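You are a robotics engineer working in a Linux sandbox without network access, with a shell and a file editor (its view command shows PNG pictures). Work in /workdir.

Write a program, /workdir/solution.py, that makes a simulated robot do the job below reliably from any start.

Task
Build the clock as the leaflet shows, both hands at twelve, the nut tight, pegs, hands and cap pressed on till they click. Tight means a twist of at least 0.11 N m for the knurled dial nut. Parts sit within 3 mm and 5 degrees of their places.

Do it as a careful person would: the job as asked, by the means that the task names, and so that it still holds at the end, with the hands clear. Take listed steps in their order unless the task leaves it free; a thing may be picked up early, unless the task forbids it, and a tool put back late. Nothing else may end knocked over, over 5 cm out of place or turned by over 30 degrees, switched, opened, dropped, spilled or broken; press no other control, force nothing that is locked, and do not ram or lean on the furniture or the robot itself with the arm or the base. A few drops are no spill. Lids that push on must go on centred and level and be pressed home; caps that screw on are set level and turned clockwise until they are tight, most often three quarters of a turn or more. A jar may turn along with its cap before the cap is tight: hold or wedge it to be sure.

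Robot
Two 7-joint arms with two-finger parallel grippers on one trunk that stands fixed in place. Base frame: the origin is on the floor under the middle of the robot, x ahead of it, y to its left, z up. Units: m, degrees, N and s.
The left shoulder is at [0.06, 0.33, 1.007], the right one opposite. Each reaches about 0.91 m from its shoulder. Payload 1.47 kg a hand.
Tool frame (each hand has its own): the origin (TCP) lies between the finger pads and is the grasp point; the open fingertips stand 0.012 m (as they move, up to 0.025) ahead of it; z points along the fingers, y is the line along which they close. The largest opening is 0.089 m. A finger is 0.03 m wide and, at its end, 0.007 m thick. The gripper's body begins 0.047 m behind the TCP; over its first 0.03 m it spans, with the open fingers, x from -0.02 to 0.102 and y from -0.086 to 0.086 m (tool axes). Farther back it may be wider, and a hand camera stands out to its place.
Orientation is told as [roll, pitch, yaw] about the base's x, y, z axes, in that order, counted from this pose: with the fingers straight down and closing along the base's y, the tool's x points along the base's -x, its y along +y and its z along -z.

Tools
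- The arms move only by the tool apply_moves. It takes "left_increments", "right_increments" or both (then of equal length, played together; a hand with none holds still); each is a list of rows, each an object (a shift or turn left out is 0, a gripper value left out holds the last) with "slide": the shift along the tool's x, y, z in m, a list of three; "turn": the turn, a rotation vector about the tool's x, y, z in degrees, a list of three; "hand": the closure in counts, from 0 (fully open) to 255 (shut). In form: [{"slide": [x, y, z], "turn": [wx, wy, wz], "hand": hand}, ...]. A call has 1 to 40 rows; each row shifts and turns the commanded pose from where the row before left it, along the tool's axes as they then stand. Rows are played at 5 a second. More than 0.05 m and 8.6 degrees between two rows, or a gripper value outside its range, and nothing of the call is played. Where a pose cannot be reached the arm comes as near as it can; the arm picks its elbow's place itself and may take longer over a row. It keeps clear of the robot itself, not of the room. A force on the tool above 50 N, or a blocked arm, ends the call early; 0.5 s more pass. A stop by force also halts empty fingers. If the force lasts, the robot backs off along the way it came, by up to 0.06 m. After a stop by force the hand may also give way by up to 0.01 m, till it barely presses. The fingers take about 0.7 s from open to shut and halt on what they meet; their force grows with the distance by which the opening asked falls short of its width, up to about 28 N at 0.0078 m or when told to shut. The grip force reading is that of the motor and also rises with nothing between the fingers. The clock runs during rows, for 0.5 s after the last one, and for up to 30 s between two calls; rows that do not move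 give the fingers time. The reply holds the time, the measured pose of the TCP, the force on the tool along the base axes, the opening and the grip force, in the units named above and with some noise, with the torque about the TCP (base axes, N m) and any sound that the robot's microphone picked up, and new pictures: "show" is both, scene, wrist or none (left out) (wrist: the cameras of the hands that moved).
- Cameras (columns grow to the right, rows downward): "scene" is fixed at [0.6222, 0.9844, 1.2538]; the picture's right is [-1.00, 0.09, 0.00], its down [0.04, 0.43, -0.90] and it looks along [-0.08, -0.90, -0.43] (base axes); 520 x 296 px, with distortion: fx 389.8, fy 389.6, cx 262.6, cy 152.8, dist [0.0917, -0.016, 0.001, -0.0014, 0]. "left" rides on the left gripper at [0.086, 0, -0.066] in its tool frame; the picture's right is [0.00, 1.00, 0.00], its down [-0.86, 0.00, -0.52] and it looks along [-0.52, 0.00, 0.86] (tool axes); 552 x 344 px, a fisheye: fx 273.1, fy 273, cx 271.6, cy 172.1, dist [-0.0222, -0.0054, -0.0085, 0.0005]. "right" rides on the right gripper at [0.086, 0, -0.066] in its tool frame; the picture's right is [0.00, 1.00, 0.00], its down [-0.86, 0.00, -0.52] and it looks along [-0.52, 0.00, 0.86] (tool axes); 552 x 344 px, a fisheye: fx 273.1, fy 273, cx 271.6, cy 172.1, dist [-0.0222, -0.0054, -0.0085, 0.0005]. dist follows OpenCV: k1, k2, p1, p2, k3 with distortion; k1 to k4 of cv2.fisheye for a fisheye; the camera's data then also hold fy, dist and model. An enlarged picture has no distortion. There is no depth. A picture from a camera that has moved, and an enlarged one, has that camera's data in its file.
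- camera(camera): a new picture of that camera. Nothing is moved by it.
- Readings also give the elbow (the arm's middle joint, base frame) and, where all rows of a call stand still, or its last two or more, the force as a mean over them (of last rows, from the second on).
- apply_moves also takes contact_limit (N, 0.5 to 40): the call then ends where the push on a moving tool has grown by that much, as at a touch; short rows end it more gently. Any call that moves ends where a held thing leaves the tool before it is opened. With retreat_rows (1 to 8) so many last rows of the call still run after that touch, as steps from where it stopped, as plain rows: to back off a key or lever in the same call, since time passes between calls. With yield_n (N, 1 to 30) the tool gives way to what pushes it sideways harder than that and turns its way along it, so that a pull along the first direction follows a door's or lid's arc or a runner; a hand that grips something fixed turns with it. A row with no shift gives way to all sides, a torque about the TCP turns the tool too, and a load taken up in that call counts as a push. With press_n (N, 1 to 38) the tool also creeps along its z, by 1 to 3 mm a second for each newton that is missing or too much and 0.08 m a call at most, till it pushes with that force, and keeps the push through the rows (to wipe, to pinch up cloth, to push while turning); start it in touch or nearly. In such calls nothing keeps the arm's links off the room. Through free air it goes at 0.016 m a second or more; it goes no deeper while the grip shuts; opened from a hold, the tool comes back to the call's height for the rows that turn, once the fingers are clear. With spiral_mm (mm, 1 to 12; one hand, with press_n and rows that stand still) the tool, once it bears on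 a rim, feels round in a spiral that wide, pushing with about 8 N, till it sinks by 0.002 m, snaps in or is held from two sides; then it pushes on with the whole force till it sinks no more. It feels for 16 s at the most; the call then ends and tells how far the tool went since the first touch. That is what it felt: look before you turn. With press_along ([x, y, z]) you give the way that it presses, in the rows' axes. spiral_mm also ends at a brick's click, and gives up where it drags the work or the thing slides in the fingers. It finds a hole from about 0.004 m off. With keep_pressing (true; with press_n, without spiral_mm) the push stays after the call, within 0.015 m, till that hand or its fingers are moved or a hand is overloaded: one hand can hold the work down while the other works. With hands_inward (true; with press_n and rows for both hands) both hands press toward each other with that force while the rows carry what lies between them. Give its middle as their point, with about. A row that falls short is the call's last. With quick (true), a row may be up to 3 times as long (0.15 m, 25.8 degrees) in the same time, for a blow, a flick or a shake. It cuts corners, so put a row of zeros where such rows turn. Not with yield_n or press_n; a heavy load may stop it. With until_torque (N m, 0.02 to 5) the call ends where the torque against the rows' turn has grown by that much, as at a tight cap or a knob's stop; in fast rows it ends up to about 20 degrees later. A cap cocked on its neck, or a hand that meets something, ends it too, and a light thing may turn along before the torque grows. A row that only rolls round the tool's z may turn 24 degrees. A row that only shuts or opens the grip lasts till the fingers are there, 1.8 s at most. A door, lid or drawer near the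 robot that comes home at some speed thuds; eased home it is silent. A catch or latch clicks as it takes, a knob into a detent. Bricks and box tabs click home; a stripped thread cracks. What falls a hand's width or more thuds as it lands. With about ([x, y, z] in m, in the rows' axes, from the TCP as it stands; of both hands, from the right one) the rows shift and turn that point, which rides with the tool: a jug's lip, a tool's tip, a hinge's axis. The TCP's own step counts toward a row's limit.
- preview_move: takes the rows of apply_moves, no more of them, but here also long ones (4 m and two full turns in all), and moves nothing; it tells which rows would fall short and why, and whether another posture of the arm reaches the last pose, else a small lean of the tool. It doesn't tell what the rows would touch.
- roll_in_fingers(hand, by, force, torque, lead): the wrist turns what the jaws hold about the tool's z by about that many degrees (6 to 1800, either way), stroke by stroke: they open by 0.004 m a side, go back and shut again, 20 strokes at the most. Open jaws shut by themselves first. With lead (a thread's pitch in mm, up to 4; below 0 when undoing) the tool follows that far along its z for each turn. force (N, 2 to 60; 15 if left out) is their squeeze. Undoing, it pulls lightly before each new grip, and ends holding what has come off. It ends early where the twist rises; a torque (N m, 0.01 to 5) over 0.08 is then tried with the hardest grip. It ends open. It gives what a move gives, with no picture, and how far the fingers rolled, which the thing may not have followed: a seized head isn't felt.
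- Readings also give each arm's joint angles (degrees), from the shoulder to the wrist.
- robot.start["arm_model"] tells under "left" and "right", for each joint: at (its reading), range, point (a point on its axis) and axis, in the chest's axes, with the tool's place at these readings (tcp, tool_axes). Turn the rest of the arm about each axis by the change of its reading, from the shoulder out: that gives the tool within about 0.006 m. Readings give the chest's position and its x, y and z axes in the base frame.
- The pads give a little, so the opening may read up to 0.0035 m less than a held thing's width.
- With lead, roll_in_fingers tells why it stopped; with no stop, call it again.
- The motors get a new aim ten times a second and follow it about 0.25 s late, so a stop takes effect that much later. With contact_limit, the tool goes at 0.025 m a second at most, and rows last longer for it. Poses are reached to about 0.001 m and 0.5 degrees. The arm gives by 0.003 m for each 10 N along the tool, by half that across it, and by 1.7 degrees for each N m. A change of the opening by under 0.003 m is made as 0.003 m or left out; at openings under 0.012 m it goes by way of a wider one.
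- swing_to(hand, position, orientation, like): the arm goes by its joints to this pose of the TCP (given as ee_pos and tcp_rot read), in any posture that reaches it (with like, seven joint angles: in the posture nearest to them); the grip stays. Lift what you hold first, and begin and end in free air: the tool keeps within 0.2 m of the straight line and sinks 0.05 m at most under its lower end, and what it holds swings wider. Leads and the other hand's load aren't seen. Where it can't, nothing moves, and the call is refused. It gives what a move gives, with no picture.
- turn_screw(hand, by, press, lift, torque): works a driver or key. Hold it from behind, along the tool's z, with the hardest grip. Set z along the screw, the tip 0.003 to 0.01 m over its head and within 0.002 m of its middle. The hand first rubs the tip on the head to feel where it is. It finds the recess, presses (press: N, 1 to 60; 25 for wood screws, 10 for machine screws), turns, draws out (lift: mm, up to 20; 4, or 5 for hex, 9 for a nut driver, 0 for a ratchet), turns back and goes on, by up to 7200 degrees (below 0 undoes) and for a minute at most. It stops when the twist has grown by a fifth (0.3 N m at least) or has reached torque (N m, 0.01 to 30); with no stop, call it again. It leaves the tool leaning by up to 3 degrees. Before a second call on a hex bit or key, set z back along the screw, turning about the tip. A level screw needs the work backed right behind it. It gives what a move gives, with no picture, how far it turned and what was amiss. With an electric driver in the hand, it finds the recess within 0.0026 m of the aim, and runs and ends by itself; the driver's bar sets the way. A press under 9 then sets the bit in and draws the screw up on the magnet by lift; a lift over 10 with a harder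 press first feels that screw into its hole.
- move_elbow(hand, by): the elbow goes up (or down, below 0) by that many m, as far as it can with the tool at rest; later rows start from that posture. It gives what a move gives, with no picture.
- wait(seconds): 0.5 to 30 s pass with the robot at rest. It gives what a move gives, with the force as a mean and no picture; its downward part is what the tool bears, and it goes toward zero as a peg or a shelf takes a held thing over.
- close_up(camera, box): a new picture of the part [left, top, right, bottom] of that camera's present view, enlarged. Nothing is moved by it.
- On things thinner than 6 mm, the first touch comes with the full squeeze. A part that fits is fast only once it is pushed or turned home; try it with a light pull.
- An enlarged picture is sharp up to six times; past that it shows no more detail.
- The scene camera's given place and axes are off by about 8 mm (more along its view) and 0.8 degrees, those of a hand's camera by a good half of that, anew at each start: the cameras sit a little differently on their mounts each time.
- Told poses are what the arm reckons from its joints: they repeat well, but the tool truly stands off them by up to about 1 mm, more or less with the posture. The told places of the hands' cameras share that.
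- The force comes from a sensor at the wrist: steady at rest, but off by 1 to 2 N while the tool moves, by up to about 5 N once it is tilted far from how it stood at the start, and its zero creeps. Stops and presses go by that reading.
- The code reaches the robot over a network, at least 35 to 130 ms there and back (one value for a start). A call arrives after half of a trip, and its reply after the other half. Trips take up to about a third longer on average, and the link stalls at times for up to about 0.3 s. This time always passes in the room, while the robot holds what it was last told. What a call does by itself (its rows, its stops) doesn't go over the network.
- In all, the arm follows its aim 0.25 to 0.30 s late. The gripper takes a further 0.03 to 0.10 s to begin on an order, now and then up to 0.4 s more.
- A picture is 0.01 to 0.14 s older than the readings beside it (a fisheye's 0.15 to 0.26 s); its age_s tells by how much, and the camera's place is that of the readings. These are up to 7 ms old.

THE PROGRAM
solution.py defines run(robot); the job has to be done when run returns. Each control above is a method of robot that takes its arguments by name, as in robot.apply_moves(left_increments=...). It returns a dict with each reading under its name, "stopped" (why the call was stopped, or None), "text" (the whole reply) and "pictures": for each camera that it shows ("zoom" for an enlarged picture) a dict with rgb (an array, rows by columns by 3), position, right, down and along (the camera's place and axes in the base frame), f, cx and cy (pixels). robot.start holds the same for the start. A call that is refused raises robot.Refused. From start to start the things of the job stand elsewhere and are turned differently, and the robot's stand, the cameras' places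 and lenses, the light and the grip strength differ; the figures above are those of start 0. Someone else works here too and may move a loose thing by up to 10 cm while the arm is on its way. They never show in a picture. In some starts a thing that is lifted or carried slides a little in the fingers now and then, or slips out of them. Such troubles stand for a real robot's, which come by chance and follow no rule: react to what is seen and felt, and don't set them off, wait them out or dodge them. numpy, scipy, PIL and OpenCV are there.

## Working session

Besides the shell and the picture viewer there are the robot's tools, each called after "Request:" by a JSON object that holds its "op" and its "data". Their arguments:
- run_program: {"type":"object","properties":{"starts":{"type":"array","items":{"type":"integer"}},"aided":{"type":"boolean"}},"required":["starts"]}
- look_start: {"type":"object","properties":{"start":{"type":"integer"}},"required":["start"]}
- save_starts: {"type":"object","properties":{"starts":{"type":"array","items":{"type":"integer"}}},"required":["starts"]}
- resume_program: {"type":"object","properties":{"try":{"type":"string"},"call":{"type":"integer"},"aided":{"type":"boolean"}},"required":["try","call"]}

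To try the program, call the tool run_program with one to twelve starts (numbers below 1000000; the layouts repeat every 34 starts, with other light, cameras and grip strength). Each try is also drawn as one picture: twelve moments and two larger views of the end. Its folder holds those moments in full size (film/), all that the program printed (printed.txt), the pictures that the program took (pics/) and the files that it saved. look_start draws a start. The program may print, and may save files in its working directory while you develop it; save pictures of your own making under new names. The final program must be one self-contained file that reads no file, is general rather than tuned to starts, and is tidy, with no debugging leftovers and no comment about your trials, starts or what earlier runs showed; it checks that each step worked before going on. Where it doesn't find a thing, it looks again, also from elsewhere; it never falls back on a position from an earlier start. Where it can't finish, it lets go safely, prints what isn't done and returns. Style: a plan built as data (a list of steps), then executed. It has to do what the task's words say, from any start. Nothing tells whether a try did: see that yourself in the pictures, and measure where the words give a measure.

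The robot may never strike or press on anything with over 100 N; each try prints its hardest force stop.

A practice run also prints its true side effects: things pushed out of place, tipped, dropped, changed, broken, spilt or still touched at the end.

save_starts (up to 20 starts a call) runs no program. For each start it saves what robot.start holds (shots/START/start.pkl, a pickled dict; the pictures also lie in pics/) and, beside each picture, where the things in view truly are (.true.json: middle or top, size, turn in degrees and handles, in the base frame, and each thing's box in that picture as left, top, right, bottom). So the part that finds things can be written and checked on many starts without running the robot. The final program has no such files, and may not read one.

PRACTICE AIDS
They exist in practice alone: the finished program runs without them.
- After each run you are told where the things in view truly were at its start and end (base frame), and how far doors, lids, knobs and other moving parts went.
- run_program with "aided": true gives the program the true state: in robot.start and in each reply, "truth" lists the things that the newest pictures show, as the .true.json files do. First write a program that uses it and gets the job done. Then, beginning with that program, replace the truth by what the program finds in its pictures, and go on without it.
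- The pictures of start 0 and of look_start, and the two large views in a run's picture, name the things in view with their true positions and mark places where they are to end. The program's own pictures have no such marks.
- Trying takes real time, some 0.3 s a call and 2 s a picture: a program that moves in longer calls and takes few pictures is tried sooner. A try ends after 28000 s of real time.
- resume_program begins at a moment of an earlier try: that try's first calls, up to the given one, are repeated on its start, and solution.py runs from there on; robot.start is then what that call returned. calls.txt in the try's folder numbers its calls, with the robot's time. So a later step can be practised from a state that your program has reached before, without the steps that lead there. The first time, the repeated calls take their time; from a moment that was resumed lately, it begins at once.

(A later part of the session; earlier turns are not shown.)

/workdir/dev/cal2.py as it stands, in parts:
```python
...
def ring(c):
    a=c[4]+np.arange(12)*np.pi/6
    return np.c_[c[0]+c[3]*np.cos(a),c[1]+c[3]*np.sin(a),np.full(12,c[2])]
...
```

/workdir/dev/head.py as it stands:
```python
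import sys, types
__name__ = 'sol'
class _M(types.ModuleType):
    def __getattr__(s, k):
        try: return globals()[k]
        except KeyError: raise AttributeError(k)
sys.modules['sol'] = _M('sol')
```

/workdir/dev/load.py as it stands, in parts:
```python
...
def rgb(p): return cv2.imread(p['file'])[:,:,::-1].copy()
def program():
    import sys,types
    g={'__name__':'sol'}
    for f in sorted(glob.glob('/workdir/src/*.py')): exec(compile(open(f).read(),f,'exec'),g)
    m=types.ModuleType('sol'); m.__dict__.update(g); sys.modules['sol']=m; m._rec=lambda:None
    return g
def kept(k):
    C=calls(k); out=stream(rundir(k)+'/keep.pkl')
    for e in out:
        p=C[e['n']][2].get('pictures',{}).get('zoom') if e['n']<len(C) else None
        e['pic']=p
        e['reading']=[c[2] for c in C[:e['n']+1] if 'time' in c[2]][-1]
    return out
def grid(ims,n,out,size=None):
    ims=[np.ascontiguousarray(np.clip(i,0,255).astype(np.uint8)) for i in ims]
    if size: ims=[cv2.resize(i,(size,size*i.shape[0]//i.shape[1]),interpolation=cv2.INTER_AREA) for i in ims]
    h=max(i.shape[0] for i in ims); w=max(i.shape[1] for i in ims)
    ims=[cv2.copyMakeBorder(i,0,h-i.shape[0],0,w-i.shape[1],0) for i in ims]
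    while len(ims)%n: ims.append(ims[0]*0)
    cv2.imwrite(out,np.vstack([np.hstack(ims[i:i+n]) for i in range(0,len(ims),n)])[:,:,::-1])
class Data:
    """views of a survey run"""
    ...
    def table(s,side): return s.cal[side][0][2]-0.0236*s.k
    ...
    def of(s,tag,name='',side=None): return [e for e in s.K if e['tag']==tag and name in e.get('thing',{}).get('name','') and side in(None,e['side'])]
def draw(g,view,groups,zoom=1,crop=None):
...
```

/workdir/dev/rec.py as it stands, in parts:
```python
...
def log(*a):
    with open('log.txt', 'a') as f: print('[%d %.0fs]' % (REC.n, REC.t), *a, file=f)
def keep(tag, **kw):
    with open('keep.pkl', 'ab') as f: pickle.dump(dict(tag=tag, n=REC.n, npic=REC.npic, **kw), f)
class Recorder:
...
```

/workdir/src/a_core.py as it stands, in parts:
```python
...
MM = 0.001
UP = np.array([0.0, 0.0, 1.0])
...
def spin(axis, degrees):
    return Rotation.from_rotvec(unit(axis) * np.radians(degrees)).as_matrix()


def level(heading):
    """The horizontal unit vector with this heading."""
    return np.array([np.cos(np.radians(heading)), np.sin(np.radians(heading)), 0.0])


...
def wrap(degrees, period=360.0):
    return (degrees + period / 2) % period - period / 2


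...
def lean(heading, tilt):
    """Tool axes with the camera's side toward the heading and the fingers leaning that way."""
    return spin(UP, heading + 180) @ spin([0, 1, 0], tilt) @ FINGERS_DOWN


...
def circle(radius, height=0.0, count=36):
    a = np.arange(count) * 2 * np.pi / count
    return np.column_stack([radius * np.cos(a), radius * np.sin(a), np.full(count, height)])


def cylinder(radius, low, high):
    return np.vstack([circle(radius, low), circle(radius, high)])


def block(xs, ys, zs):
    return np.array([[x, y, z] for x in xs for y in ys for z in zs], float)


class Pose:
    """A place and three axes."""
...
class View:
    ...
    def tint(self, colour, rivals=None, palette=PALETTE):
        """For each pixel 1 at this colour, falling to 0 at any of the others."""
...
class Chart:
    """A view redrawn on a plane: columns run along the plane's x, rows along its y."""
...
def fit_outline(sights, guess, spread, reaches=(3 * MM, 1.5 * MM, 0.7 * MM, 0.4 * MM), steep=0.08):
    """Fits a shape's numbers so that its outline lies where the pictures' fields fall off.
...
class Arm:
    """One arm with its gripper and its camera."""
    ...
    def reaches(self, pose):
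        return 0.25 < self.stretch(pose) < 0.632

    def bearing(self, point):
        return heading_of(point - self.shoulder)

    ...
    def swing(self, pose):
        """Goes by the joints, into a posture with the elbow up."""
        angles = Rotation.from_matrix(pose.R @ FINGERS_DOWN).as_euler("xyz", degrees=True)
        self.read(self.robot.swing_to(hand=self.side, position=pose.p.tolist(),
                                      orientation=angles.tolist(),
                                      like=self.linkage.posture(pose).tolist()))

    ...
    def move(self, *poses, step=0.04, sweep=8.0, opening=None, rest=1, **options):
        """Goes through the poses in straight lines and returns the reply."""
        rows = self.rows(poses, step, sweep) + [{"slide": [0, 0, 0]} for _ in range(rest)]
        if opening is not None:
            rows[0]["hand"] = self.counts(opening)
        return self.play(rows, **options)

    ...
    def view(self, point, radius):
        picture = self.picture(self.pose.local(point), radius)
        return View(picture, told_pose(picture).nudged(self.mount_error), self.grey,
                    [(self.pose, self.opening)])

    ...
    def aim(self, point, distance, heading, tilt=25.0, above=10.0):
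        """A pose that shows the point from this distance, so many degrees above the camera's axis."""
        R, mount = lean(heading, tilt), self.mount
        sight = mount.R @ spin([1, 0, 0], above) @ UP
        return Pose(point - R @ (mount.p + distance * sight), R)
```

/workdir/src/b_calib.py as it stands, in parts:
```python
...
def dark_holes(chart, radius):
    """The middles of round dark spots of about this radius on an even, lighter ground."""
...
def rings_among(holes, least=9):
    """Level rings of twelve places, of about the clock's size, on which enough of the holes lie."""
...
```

```bash
cd /workdir && cat > dev/s3.py <<'E'
def adopt(A, c):
    A.mount_error = np.array(c[1]); A.told_mounts = [Pose(c[2], c[3])]
def run(robot):
    global REC
    REC = robot = Recorder(robot)
    L, R = Arm(robot, 'left'), Arm(robot, 'right')
    rest = {'left': Pose([0.48, 0.38, 1.0], lean(0, 25)), 'right': Pose([0.48, -0.38, 1.0], lean(0, 25))}
    L.swing(rest['left']); R.swing(rest['right'])
    out = pickle.loads(base64.b64decode(CAL)); adopt(L, out['left']); adopt(R, out['right'])
    keep('calib', out=out)
    parts = [(R, 'red', [0.757, -0.1755, 0.745], .035), (R, 'blue', [0.765, -0.2372, 0.745], .04), (R, 'cap', [0.801, -0.370, 0.747], .02), (R, 'nut', [0.7544, -0.3924, 0.745], .02),
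             (R, 'lying', [0.727, -0.344, 0.75], .02), (R, 'standing', [0.621, -0.28, 0.755], .025), (R, 'socket', [0.567, -0.334, 0.755], .025), (R, 'case', [0.681, 0.008, 0.745], .05), (R, 'post', [0.775, 0.012, 0.755], .03),
             (L, 'movement', [0.56, 0.239, 0.765], .05), (L, 'rubber', [0.544, 0.331, 0.75], .022), (L, 'brass', [0.538, 0.407, 0.75], .022), (L, 'dial', [0.704, 0.333, 0.77], .11)]
    for A in (R, L):
        P = out[A.side][0][:3]; A.move(A.aim(P, 0.25, A.bearing(P)), rest=3); A.view(P, 0.1); keep('case', side=A.side)
        for B, name, P, r in parts:
            if B is not A: continue
            P = np.array(P); b = A.bearing(P)
            for heading, tilt, above in ((0, 25, 5), (70, 0, -8), (-70, 0, -8), (0, 72, 15)):
                d = 0.17 + 0.6 * r
                g = A.aim(P, d, b + heading, tilt, above)
                while not A.reaches(g) and tilt < 40: tilt += 3; g = A.aim(P, d, b + heading, tilt, above)
                if not A.reaches(g) or g.p[2] < 0.815: log('skip', name, heading, tilt, g.p); continue
                A.move(Pose(np.r_[g.p[:2], max(g.p[2], 0.86)], g.R), g, rest=3); A.view(P, r); keep('close', side=A.side, thing=dict(name=name, centre=P))
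        A.move(A.pose + 0.05 * UP, rest[A.side])
E
python - <<'E'
import sys; sys.path.insert(0,'dev')
from load import *
import base64
g=program(); out=[e for e in kept('012_start11') if e['tag']=='calib'][0]['out']
open('dev/_cal.py','w').write('\nCAL = %r\n'%base64.b64encode(pickle.dumps(out)))
E
cat dev/head.py src/a_core.py src/b_calib.py dev/rec.py dev/_cal.py dev/s3.py > solution.py
```

```text
(no output)
```

Request:
{"op": "run_program", "data": {"starts": [11]}}

```text
start 11: the program ran to its end; ended at 140 s after 72 calls; force stops 0; side effects: none; picture: runs/013_start11/film.png
truly, at the start (base frame, m): clock case middle [0.701, 0.008, 0.754], turned -87.0 degrees; clock movement middle [0.563, 0.239, 0.771], turned -85.0 degrees; printed clock dial middle [0.704, 0.333, 0.781], turned -85.0 degrees; rubber washer middle [0.544, 0.331, 0.753], turned -85.0 degrees; brass washer middle [0.538, 0.407, 0.753], turned -85.0 degrees; teal hour peg middle [0.541, -0.273, 0.75], turned 146.0 degrees; teal hour peg middle [0.567, -0.334, 0.757], turned -87.0 degrees; orange hour peg middle [0.621, -0.28, 0.757], turned -87.0 degrees; teal hour peg middle [0.599, -0.121, 0.743], turned 114.0 degrees; teal hour peg middle [0.488, -0.191, 0.743], turned 68.0 degrees; orange hour peg middle [0.651, -0.156, 0.75], turned 35.0 degrees; teal hour peg middle [0.616, -0.215, 0.75], turned 15.0 degrees; teal hour peg middle [0.604, -0.336, 0.75], turned -100.0 degrees; orange hour peg middle [0.727, -0.344, 0.75], turned 14.0 degrees; teal hour peg middle [0.675, -0.226, 0.757], turned -87.0 degrees; teal hour peg middle [0.654, -0.296, 0.75], turned -2.0 degrees
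truly, at the end (base frame, m): clock case middle [0.701, 0.008, 0.754], turned -87.0 degrees; clock movement middle [0.563, 0.239, 0.771], turned -85.0 degrees; printed clock dial middle [0.704, 0.333, 0.781], turned -85.0 degrees; rubber washer middle [0.544, 0.331, 0.753], turned -85.0 degrees; brass washer middle [0.538, 0.407, 0.753], turned -85.0 degrees; teal hour peg middle [0.541, -0.273, 0.75], turned 146.0 degrees; teal hour peg middle [0.567, -0.334, 0.757], turned -87.0 degrees; orange hour peg middle [0.621, -0.28, 0.757], turned -87.0 degrees; teal hour peg middle [0.599, -0.121, 0.743], turned 114.0 degrees; teal hour peg middle [0.488, -0.191, 0.743], turned 68.0 degrees; orange hour peg middle [0.651, -0.156, 0.75], turned 35.0 degrees; teal hour peg middle [0.616, -0.215, 0.75], turned 15.0 degrees; teal hour peg middle [0.604, -0.336, 0.75], turned -100.0 degrees; orange hour peg middle [0.727, -0.344, 0.75], turned 14.0 degrees; teal hour peg middle [0.675, -0.226, 0.757], turned -87.0 degrees; teal hour peg middle [0.654, -0.296, 0.75], turned -2.0 degrees
```

```bash
cd /workdir && cat runs/013_start11/log.txt; cat > dev/show5.py <<'E'
import sys; sys.path.insert(0,'dev')
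from load import *
g=program()
K=[e for e in kept('013_start11') if e['tag']=='close']
print([e['thing']['name'] for e in K])
grid([rgb(e['pic']) for e in K],7,'v/a.png',285)
E
python dev/show5.py
```

```text
[10 21s] skip red 0 72 [ 0.647  -0.1935  0.7439]
[16 33s] skip blue 0 72 [ 0.6514 -0.2458  0.7456]
[20 39s] skip cap -70 39 [ 0.8007 -0.3499  0.8129]
[20 39s] skip cap 0 72 [ 0.6977 -0.3582  0.7409]
[22 43s] skip nut 70 0 [ 0.7606 -0.3661  0.8083]
[22 43s] skip nut -70 3 [ 0.7657 -0.4133  0.8096]
[22 43s] skip nut 0 72 [ 0.6515 -0.3769  0.7389]
[24 44s] skip lying 70 0 [ 0.7314 -0.3173  0.8133]
[24 44s] skip lying -70 0 [ 0.7408 -0.3673  0.8133]
[24 44s] skip lying 0 72 [ 0.6233 -0.3356  0.7439]
[30 55s] skip standing 0 72 [ 0.5145 -0.2832  0.7506]
[36 67s] skip socket 0 72 [ 0.4607 -0.3269  0.7506]
[42 80s] skip case 0 72 [ 0.5737 -0.0433  0.749 ]
[44 83s] skip post 70 42 [ 0.7717 -0.0114  0.8258]
[44 83s] skip post -70 42 [0.7625 0.0321 0.8258]
[44 83s] skip post 0 72 [ 0.6741 -0.0293  0.7523]
[53 101s] skip movement 0 72 [0.4315 0.2633 0.7778]
[59 113s] skip rubber 0 72 [0.4272 0.3316 0.7534]
[65 125s] skip brass 0 72 [0.4225 0.3893 0.7534]
[71 137s] skip dial 0 72 [0.5434 0.3333 0.8029]
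['red', 'red', 'red', 'blue', 'blue', 'blue', 'cap', 'cap', 'nut', 'lying', 'standing', 'standing', 'standing', 'socket', 'socket', 'socket', 'case', 'case', 'case', 'post', 'movement', 'movement', 'movement', 'rubber', 'rubber', 'rubber', 'brass', 'brass', 'brass', 'dial', 'dial', 'dial']
```

View /workdir/v/a.png

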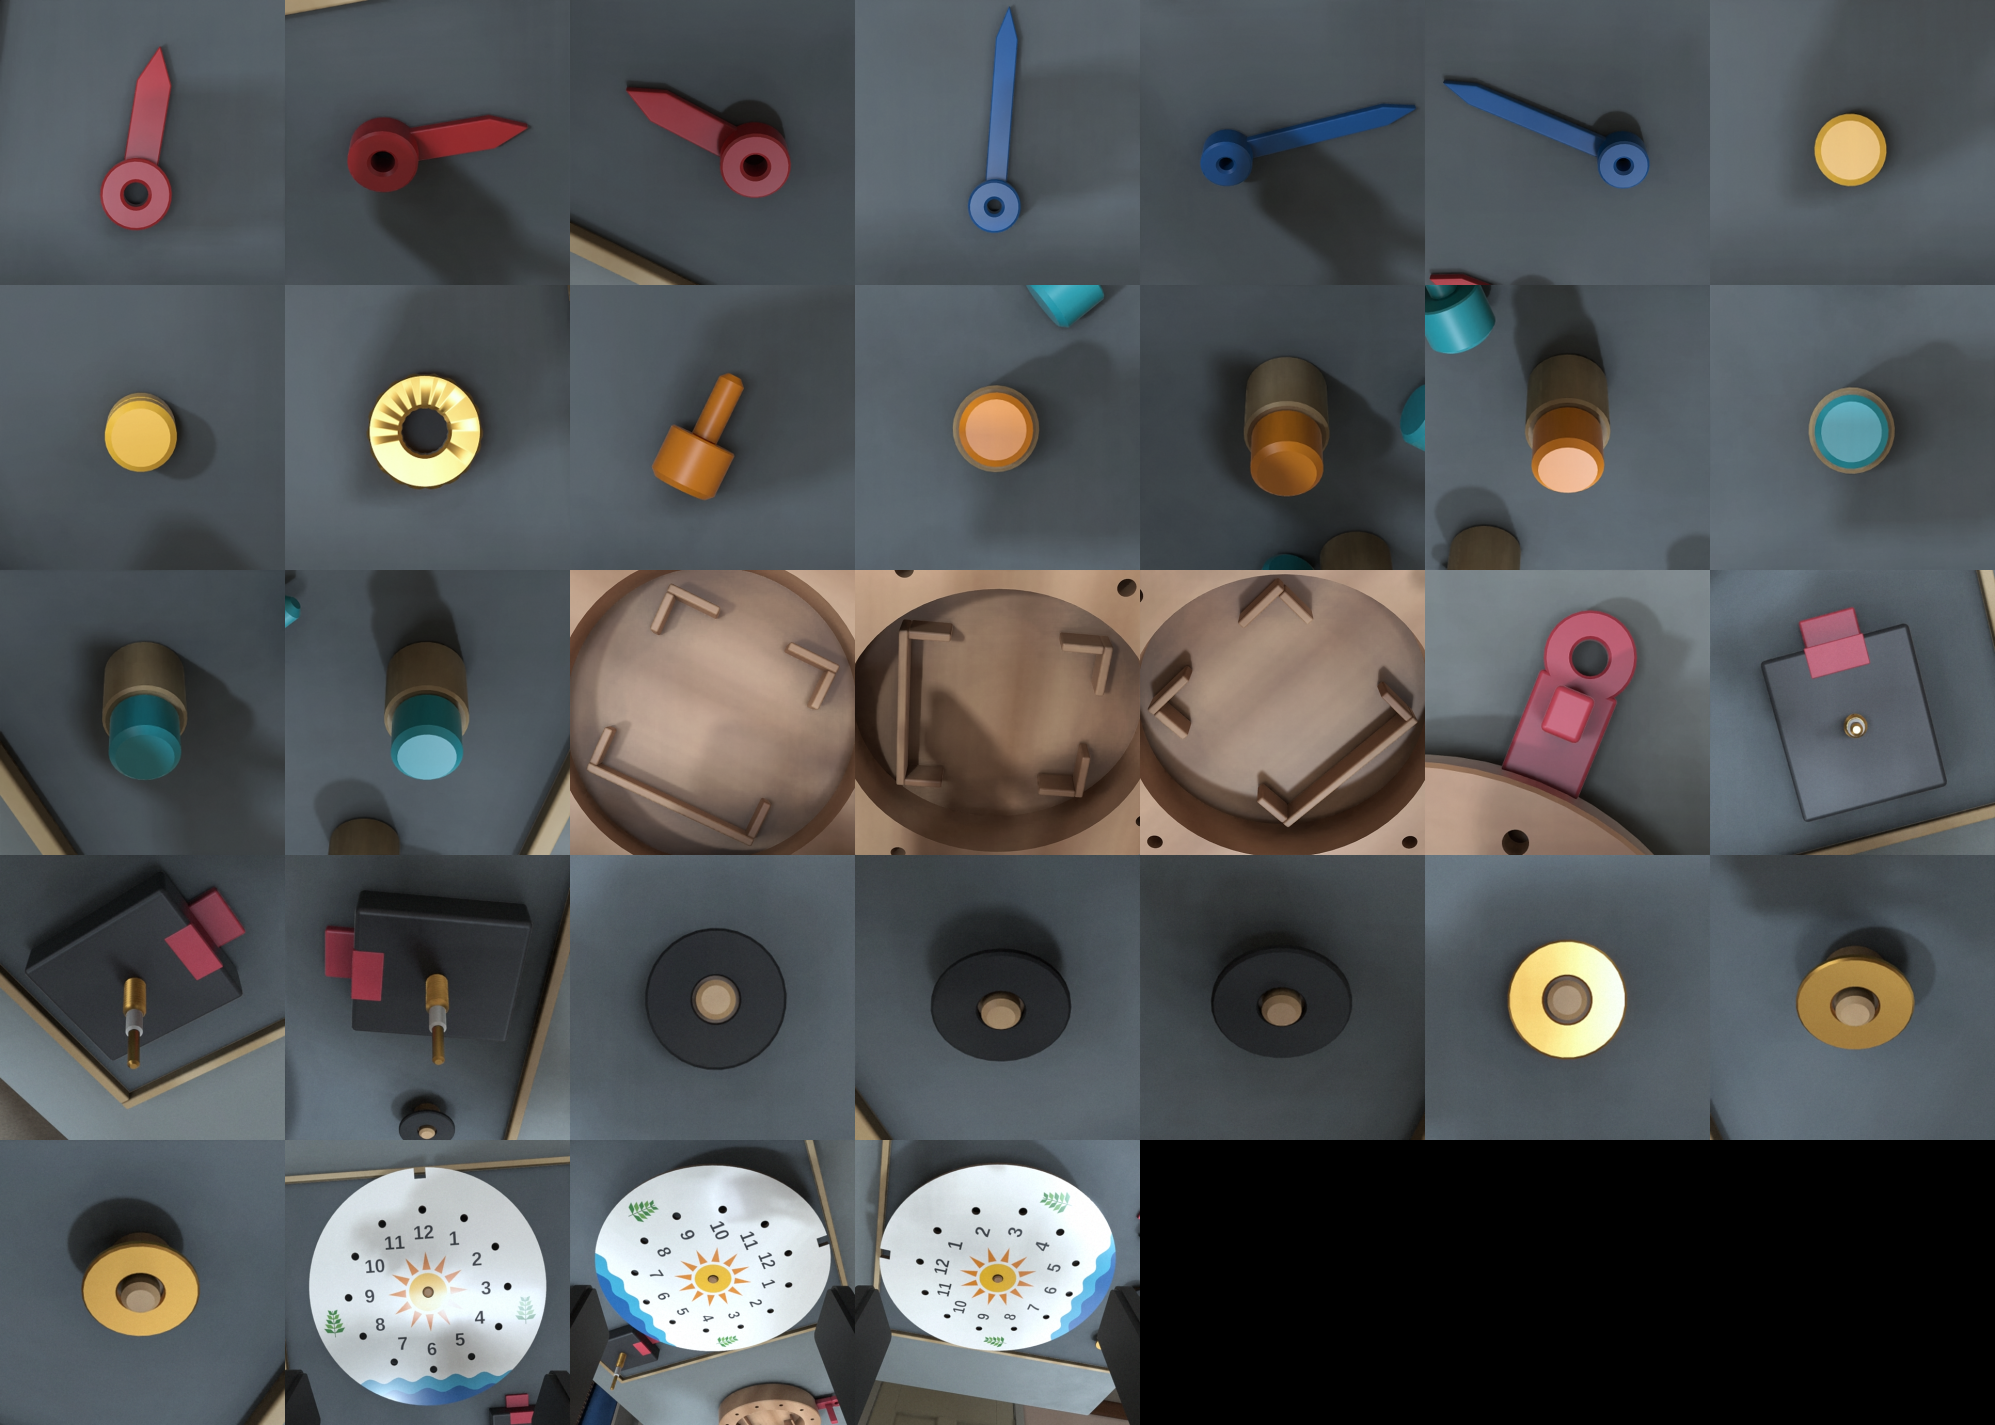

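```bash
cd /workdir && cat > dev/dim1.py <<'E'
import sys; sys.path.insert(0,'dev')
from load import *
g=program(); globals().update({k:v for k,v in g.items() if k!='__name__'})
np.set_printoptions(precision=2,suppress=True,linewidth=170)
ims=[]
D=Data('013_start11',g); k=D.k; u=k*MM
def go(name,side,parts,x0,sp,names,show=(1,),crop=420):
    E=D.of('close',name); V=[D.view(e) for e in E]; T=D.table(side)
    def P(x): return Pose([x[0],x[1],T+x[2]*u],spin(UP,x[3]))
    shapes=[(f,(lambda x,s=s:[P(x)(u*p) for p in s(x[4:])])) for f,s in parts]
    S=[(v,f(v),s) for f,s in shapes for v in V]
    x=np.array(x0,float)
    for i in range(3): x,q=fit_outline(S,x,sp)
    print(name,'z %.2f yaw %.1f'%(x[2],x[3]),dict(zip(names.split(),np.round(x[4:],2).tolist())),'%.2f'%q, np.round(x[:2],4).tolist())
    for i in show: ims.append(draw(g,V[i],[s(x) for f,s in shapes],1,crop))
def hand(d): return [cylinder(d[0],0,d[1]),np.array([[x,s*y,z] for x,y in((d[0]-1,d[2]),(d[3],d[2]),(d[4],0.2)) for s in(-1,1) for z in(0,d[5])])]
go('red','right',[(lambda v:v.tint('red'),hand)],[0.7474,-0.1755,5.8,3,7.9,7.9,3.6,25,33.6,2],[2*MM,2*MM,1,4,1,1,1,2,2,1],'r h w x1 x2 t')
go('blue','right',[(lambda v:v.tint('blue'),hand)],[0.7491,-0.2372,5.8,3,6.5,7.,2.6,45,53,2],[2*MM,2*MM,1,4,1,1,1,2,2,1],'r h w x1 x2 t')
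go('cap','right',[(lambda v:v.tint('yellow',['grey']),lambda d:[cylinder(d[0],0,d[1])])],[0.8012,-0.3702,5.8,3,6,9],[2*MM,2*MM,.01,1,1,3],'r h')
go('nut','right',[(lambda v:v.tint('yellow',['grey']),lambda d:[cylinder(d[0],0,7.9)])],[0.7544,-0.3924,5.8,3,9.5],[2*MM,2*MM,.01,1,1],'r',(0,))
head=lambda d:[np.vstack([cylinder(d[0],0,d[1]-0.9),circle(d[0]-0.9,d[1])])]
go('socket','right',[(lambda v:v.tint('teal'),head),(lambda v:np.maximum(v.tint('teal'),v.tint('wood',['grey'])),lambda d:head(d)+[cylinder(d[2],d[3],d[4])])],[0.567,-0.334,20,0,6,9.7,7,-14,-1],[2*MM,2*MM,2,1,1,2,1,2,2],'r h rs lo hi')
def lying(d): return [p@spin([0,1,0],-90+d[5]).T for p in (np.vstack([cylinder(d[0],0,d[1]-0.9),circle(d[0]-0.9,d[1])]),np.vstack([cylinder(d[2],-d[3]+d[4],0),circle(d[2]-d[4],-d[3])]))]
go('lying','right',[(lambda v:v.tint('orange',['grey']),lying)],[0.727,-0.344,11.85,-30,6,9.7,2.3,11.8,0.8,0],[2*MM,2*MM,.01,9,1,2,1,2,.3,.01],'r h rs l ch',(0,))
red=lambda d:[block((d[0],d[1]),(-d[2],d[2]),(d[3],d[3]+.01)),block((27,d[4]),(-d[5],d[5]),(d[6],d[7]))]
shaft=lambda d:[cylinder(d[8],d[3],d[9]),cylinder(d[10],d[9],d[11]),cylinder(d[12],d[11],d[13])]
body=lambda d:[block((-d[14],d[14]),(-d[15],d[15]),(0,d[3]))]
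go('movement','left',[(lambda v:v.tint('red'),red),(lambda v:v.light,shaft),(lambda v:-v.light,lambda d:body(d)+red(d))],[0.555,0.238,5.8,4.5,19,29,10,16,41,10,0,5,3.75,31.5,2.6,40,1.8,52,28,26],[2*MM,2*MM,.01,2]+[2]*6+[.01]+[2]*9,'l0 l1 lw H t1 tw t0z t1z rb zb rw zw rp zp L W',(0,1,2),520)
go('rubber','left',[(lambda v:-v.light,lambda d:[cylinder(d[0],0,d[1])])],[0.544,0.331,14,0,11.7,1.9],[2*MM,2*MM,2,1,1,1],'r t')
go('brass','left',[(lambda v:v.tint('yellow',['grey']),lambda d:[cylinder(d[0],0,d[1])])],[0.538,0.407,14,0,9.9,1.7],[2*MM,2*MM,2,1,1,1],'r t')
grid(ims,4,'v/a.png')
E
python dev/dim1.py
```

```text
red z 7.94 yaw 2.7 {'r': 7.9, 'h': 6.91, 'w': 3.84, 'x1': 25.12, 'x2': 33.04, 't': 2.41} 0.70 [0.7455, -0.1772]
blue z 7.93 yaw 2.7 {'r': 6.75, 'h': 6.34, 'w': 2.94, 'x1': 42.81, 'x2': 50.85, 't': 1.45} 0.71 [0.7482, -0.2388]
cap z 5.80 yaw 3.0 {'r': 6.08, 'h': 12.57} 0.67 [0.8005, -0.3702]
nut z 5.80 yaw 3.0 {'r': 9.67} 0.92 [0.754, -0.3919]
socket z 21.39 yaw 0.8 {'r': 6.01, 'h': 9.12, 'rs': 7.29, 'lo': -14.08, 'hi': -2.3} 0.75 [0.5674, -0.3344]
lying z 11.85 yaw -27.9 {'r': 6.19, 'h': 9.46, 'rs': 2.46, 'l': 12.35, 'ch': 1.18} 1.00 [0.7255, -0.3423]
movement z 5.80 yaw 4.4 {'l0': 18.39, 'l1': 29.24, 'lw': 10.44, 'H': 15.87, 't1': 39.73, 'tw': 9.43, 't0z': 0.0, 't1z': 5.7, 'rb': 3.58, 'zb': 28.09, 'rw': 2.73, 'zw': 38.76, 'rp': 1.11, 'zp': 52.71, 'L': 28.48, 'W': 24.79} 0.61 [0.5565, 0.2386]
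rubber z 15.80 yaw -0.1 {'r': 12.04, 't': 1.09} 0.84 [0.5443, 0.3304]
brass z 15.86 yaw -0.2 {'r': 10.26, 't': 0.86} 0.75 [0.538, 0.4072]
```

View /workdir/v/a.png

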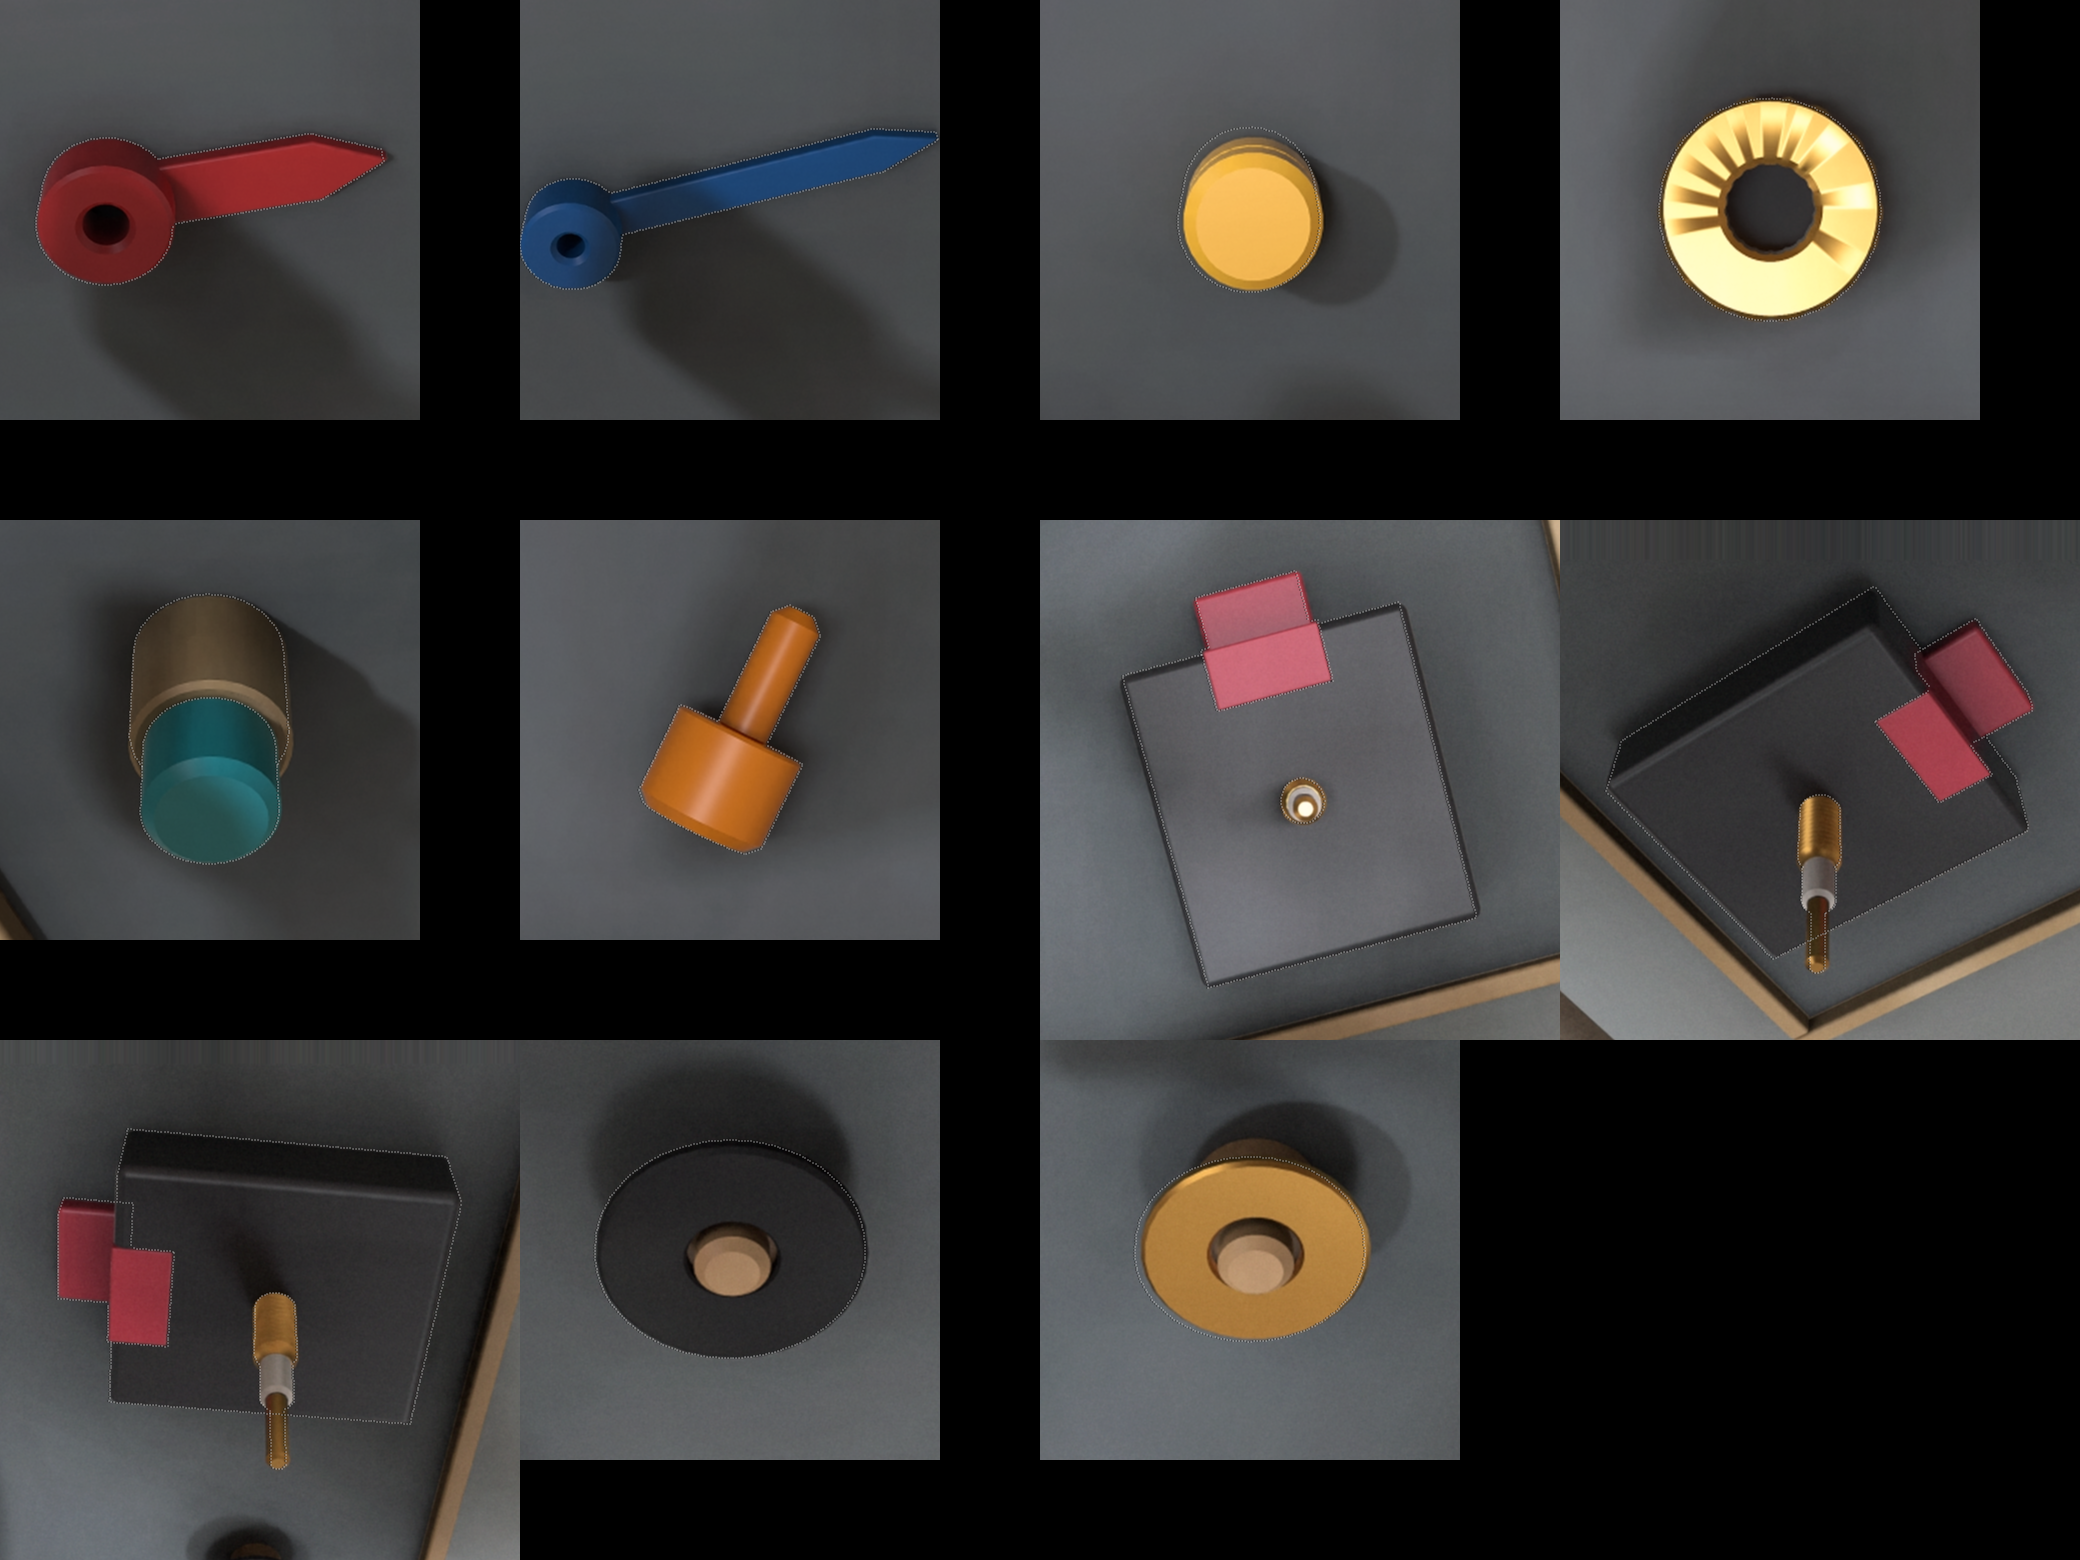

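```bash
cd /workdir && cat > dev/dim2.py <<'E'
import sys; sys.path.insert(0,'dev')
from load import *
g=program(); globals().update({k:v for k,v in g.items() if k!='__name__'})
ims=[]
D=Data('013_start11',g); k=D.k; u=k*MM; ring=D.ring; T=D.table('right')
def ch(v,c,z,yaw,half,px=640):
    C=Chart(v,Pose([c[0],c[1],T+z*u],spin(UP,yaw)),half*u,2*half*u/px); im=C.rgb.copy()
    for t in range(-int(half)//5*5,int(half)+1,5):
        p=int(round(C.middle+t*u/C.pitch))
        if 0<=p<im.shape[0]: im[::6,p]=(0,255,255) if t%10==0 else (0,0,255); im[p,::6]=(0,255,255) if t%10==0 else (0,0,255)
    return im
yaw=wrap(ring[4],30)
for e in D.of('close','case'): ims.append(ch(D.view(e),ring,13,yaw,40))
ims.append(ch(D.view(D.of('close','post')[0]),ring[:3]+90*u*level(yaw),32,yaw,25))
v=D.view(D.of('close','dial')[0]); z=D.table('left')+42.4*u
r=rings_among(dark_holes(Chart(v,Pose([0.704,0.333,z]),0.12,0.3*MM),2.75*u))[0]; print(r,ring)
ims.append(ch(v,r[:3]+80*u*level(wrap(r[4],30)),42.4,wrap(r[4],30),25))
ims.append(ch(v,r[:3],42.4,wrap(r[4],30),25))
grid(ims,3,'v/a.png')
E
python dev/dim2.py
```

```text
[  0.70364942   0.33270187   0.78238776   0.06589646 -25.51197301] [ 6.80979615e-01  8.17929734e-03  7.61333261e-01  6.61361126e-02
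 -1.47217159e+02]
```

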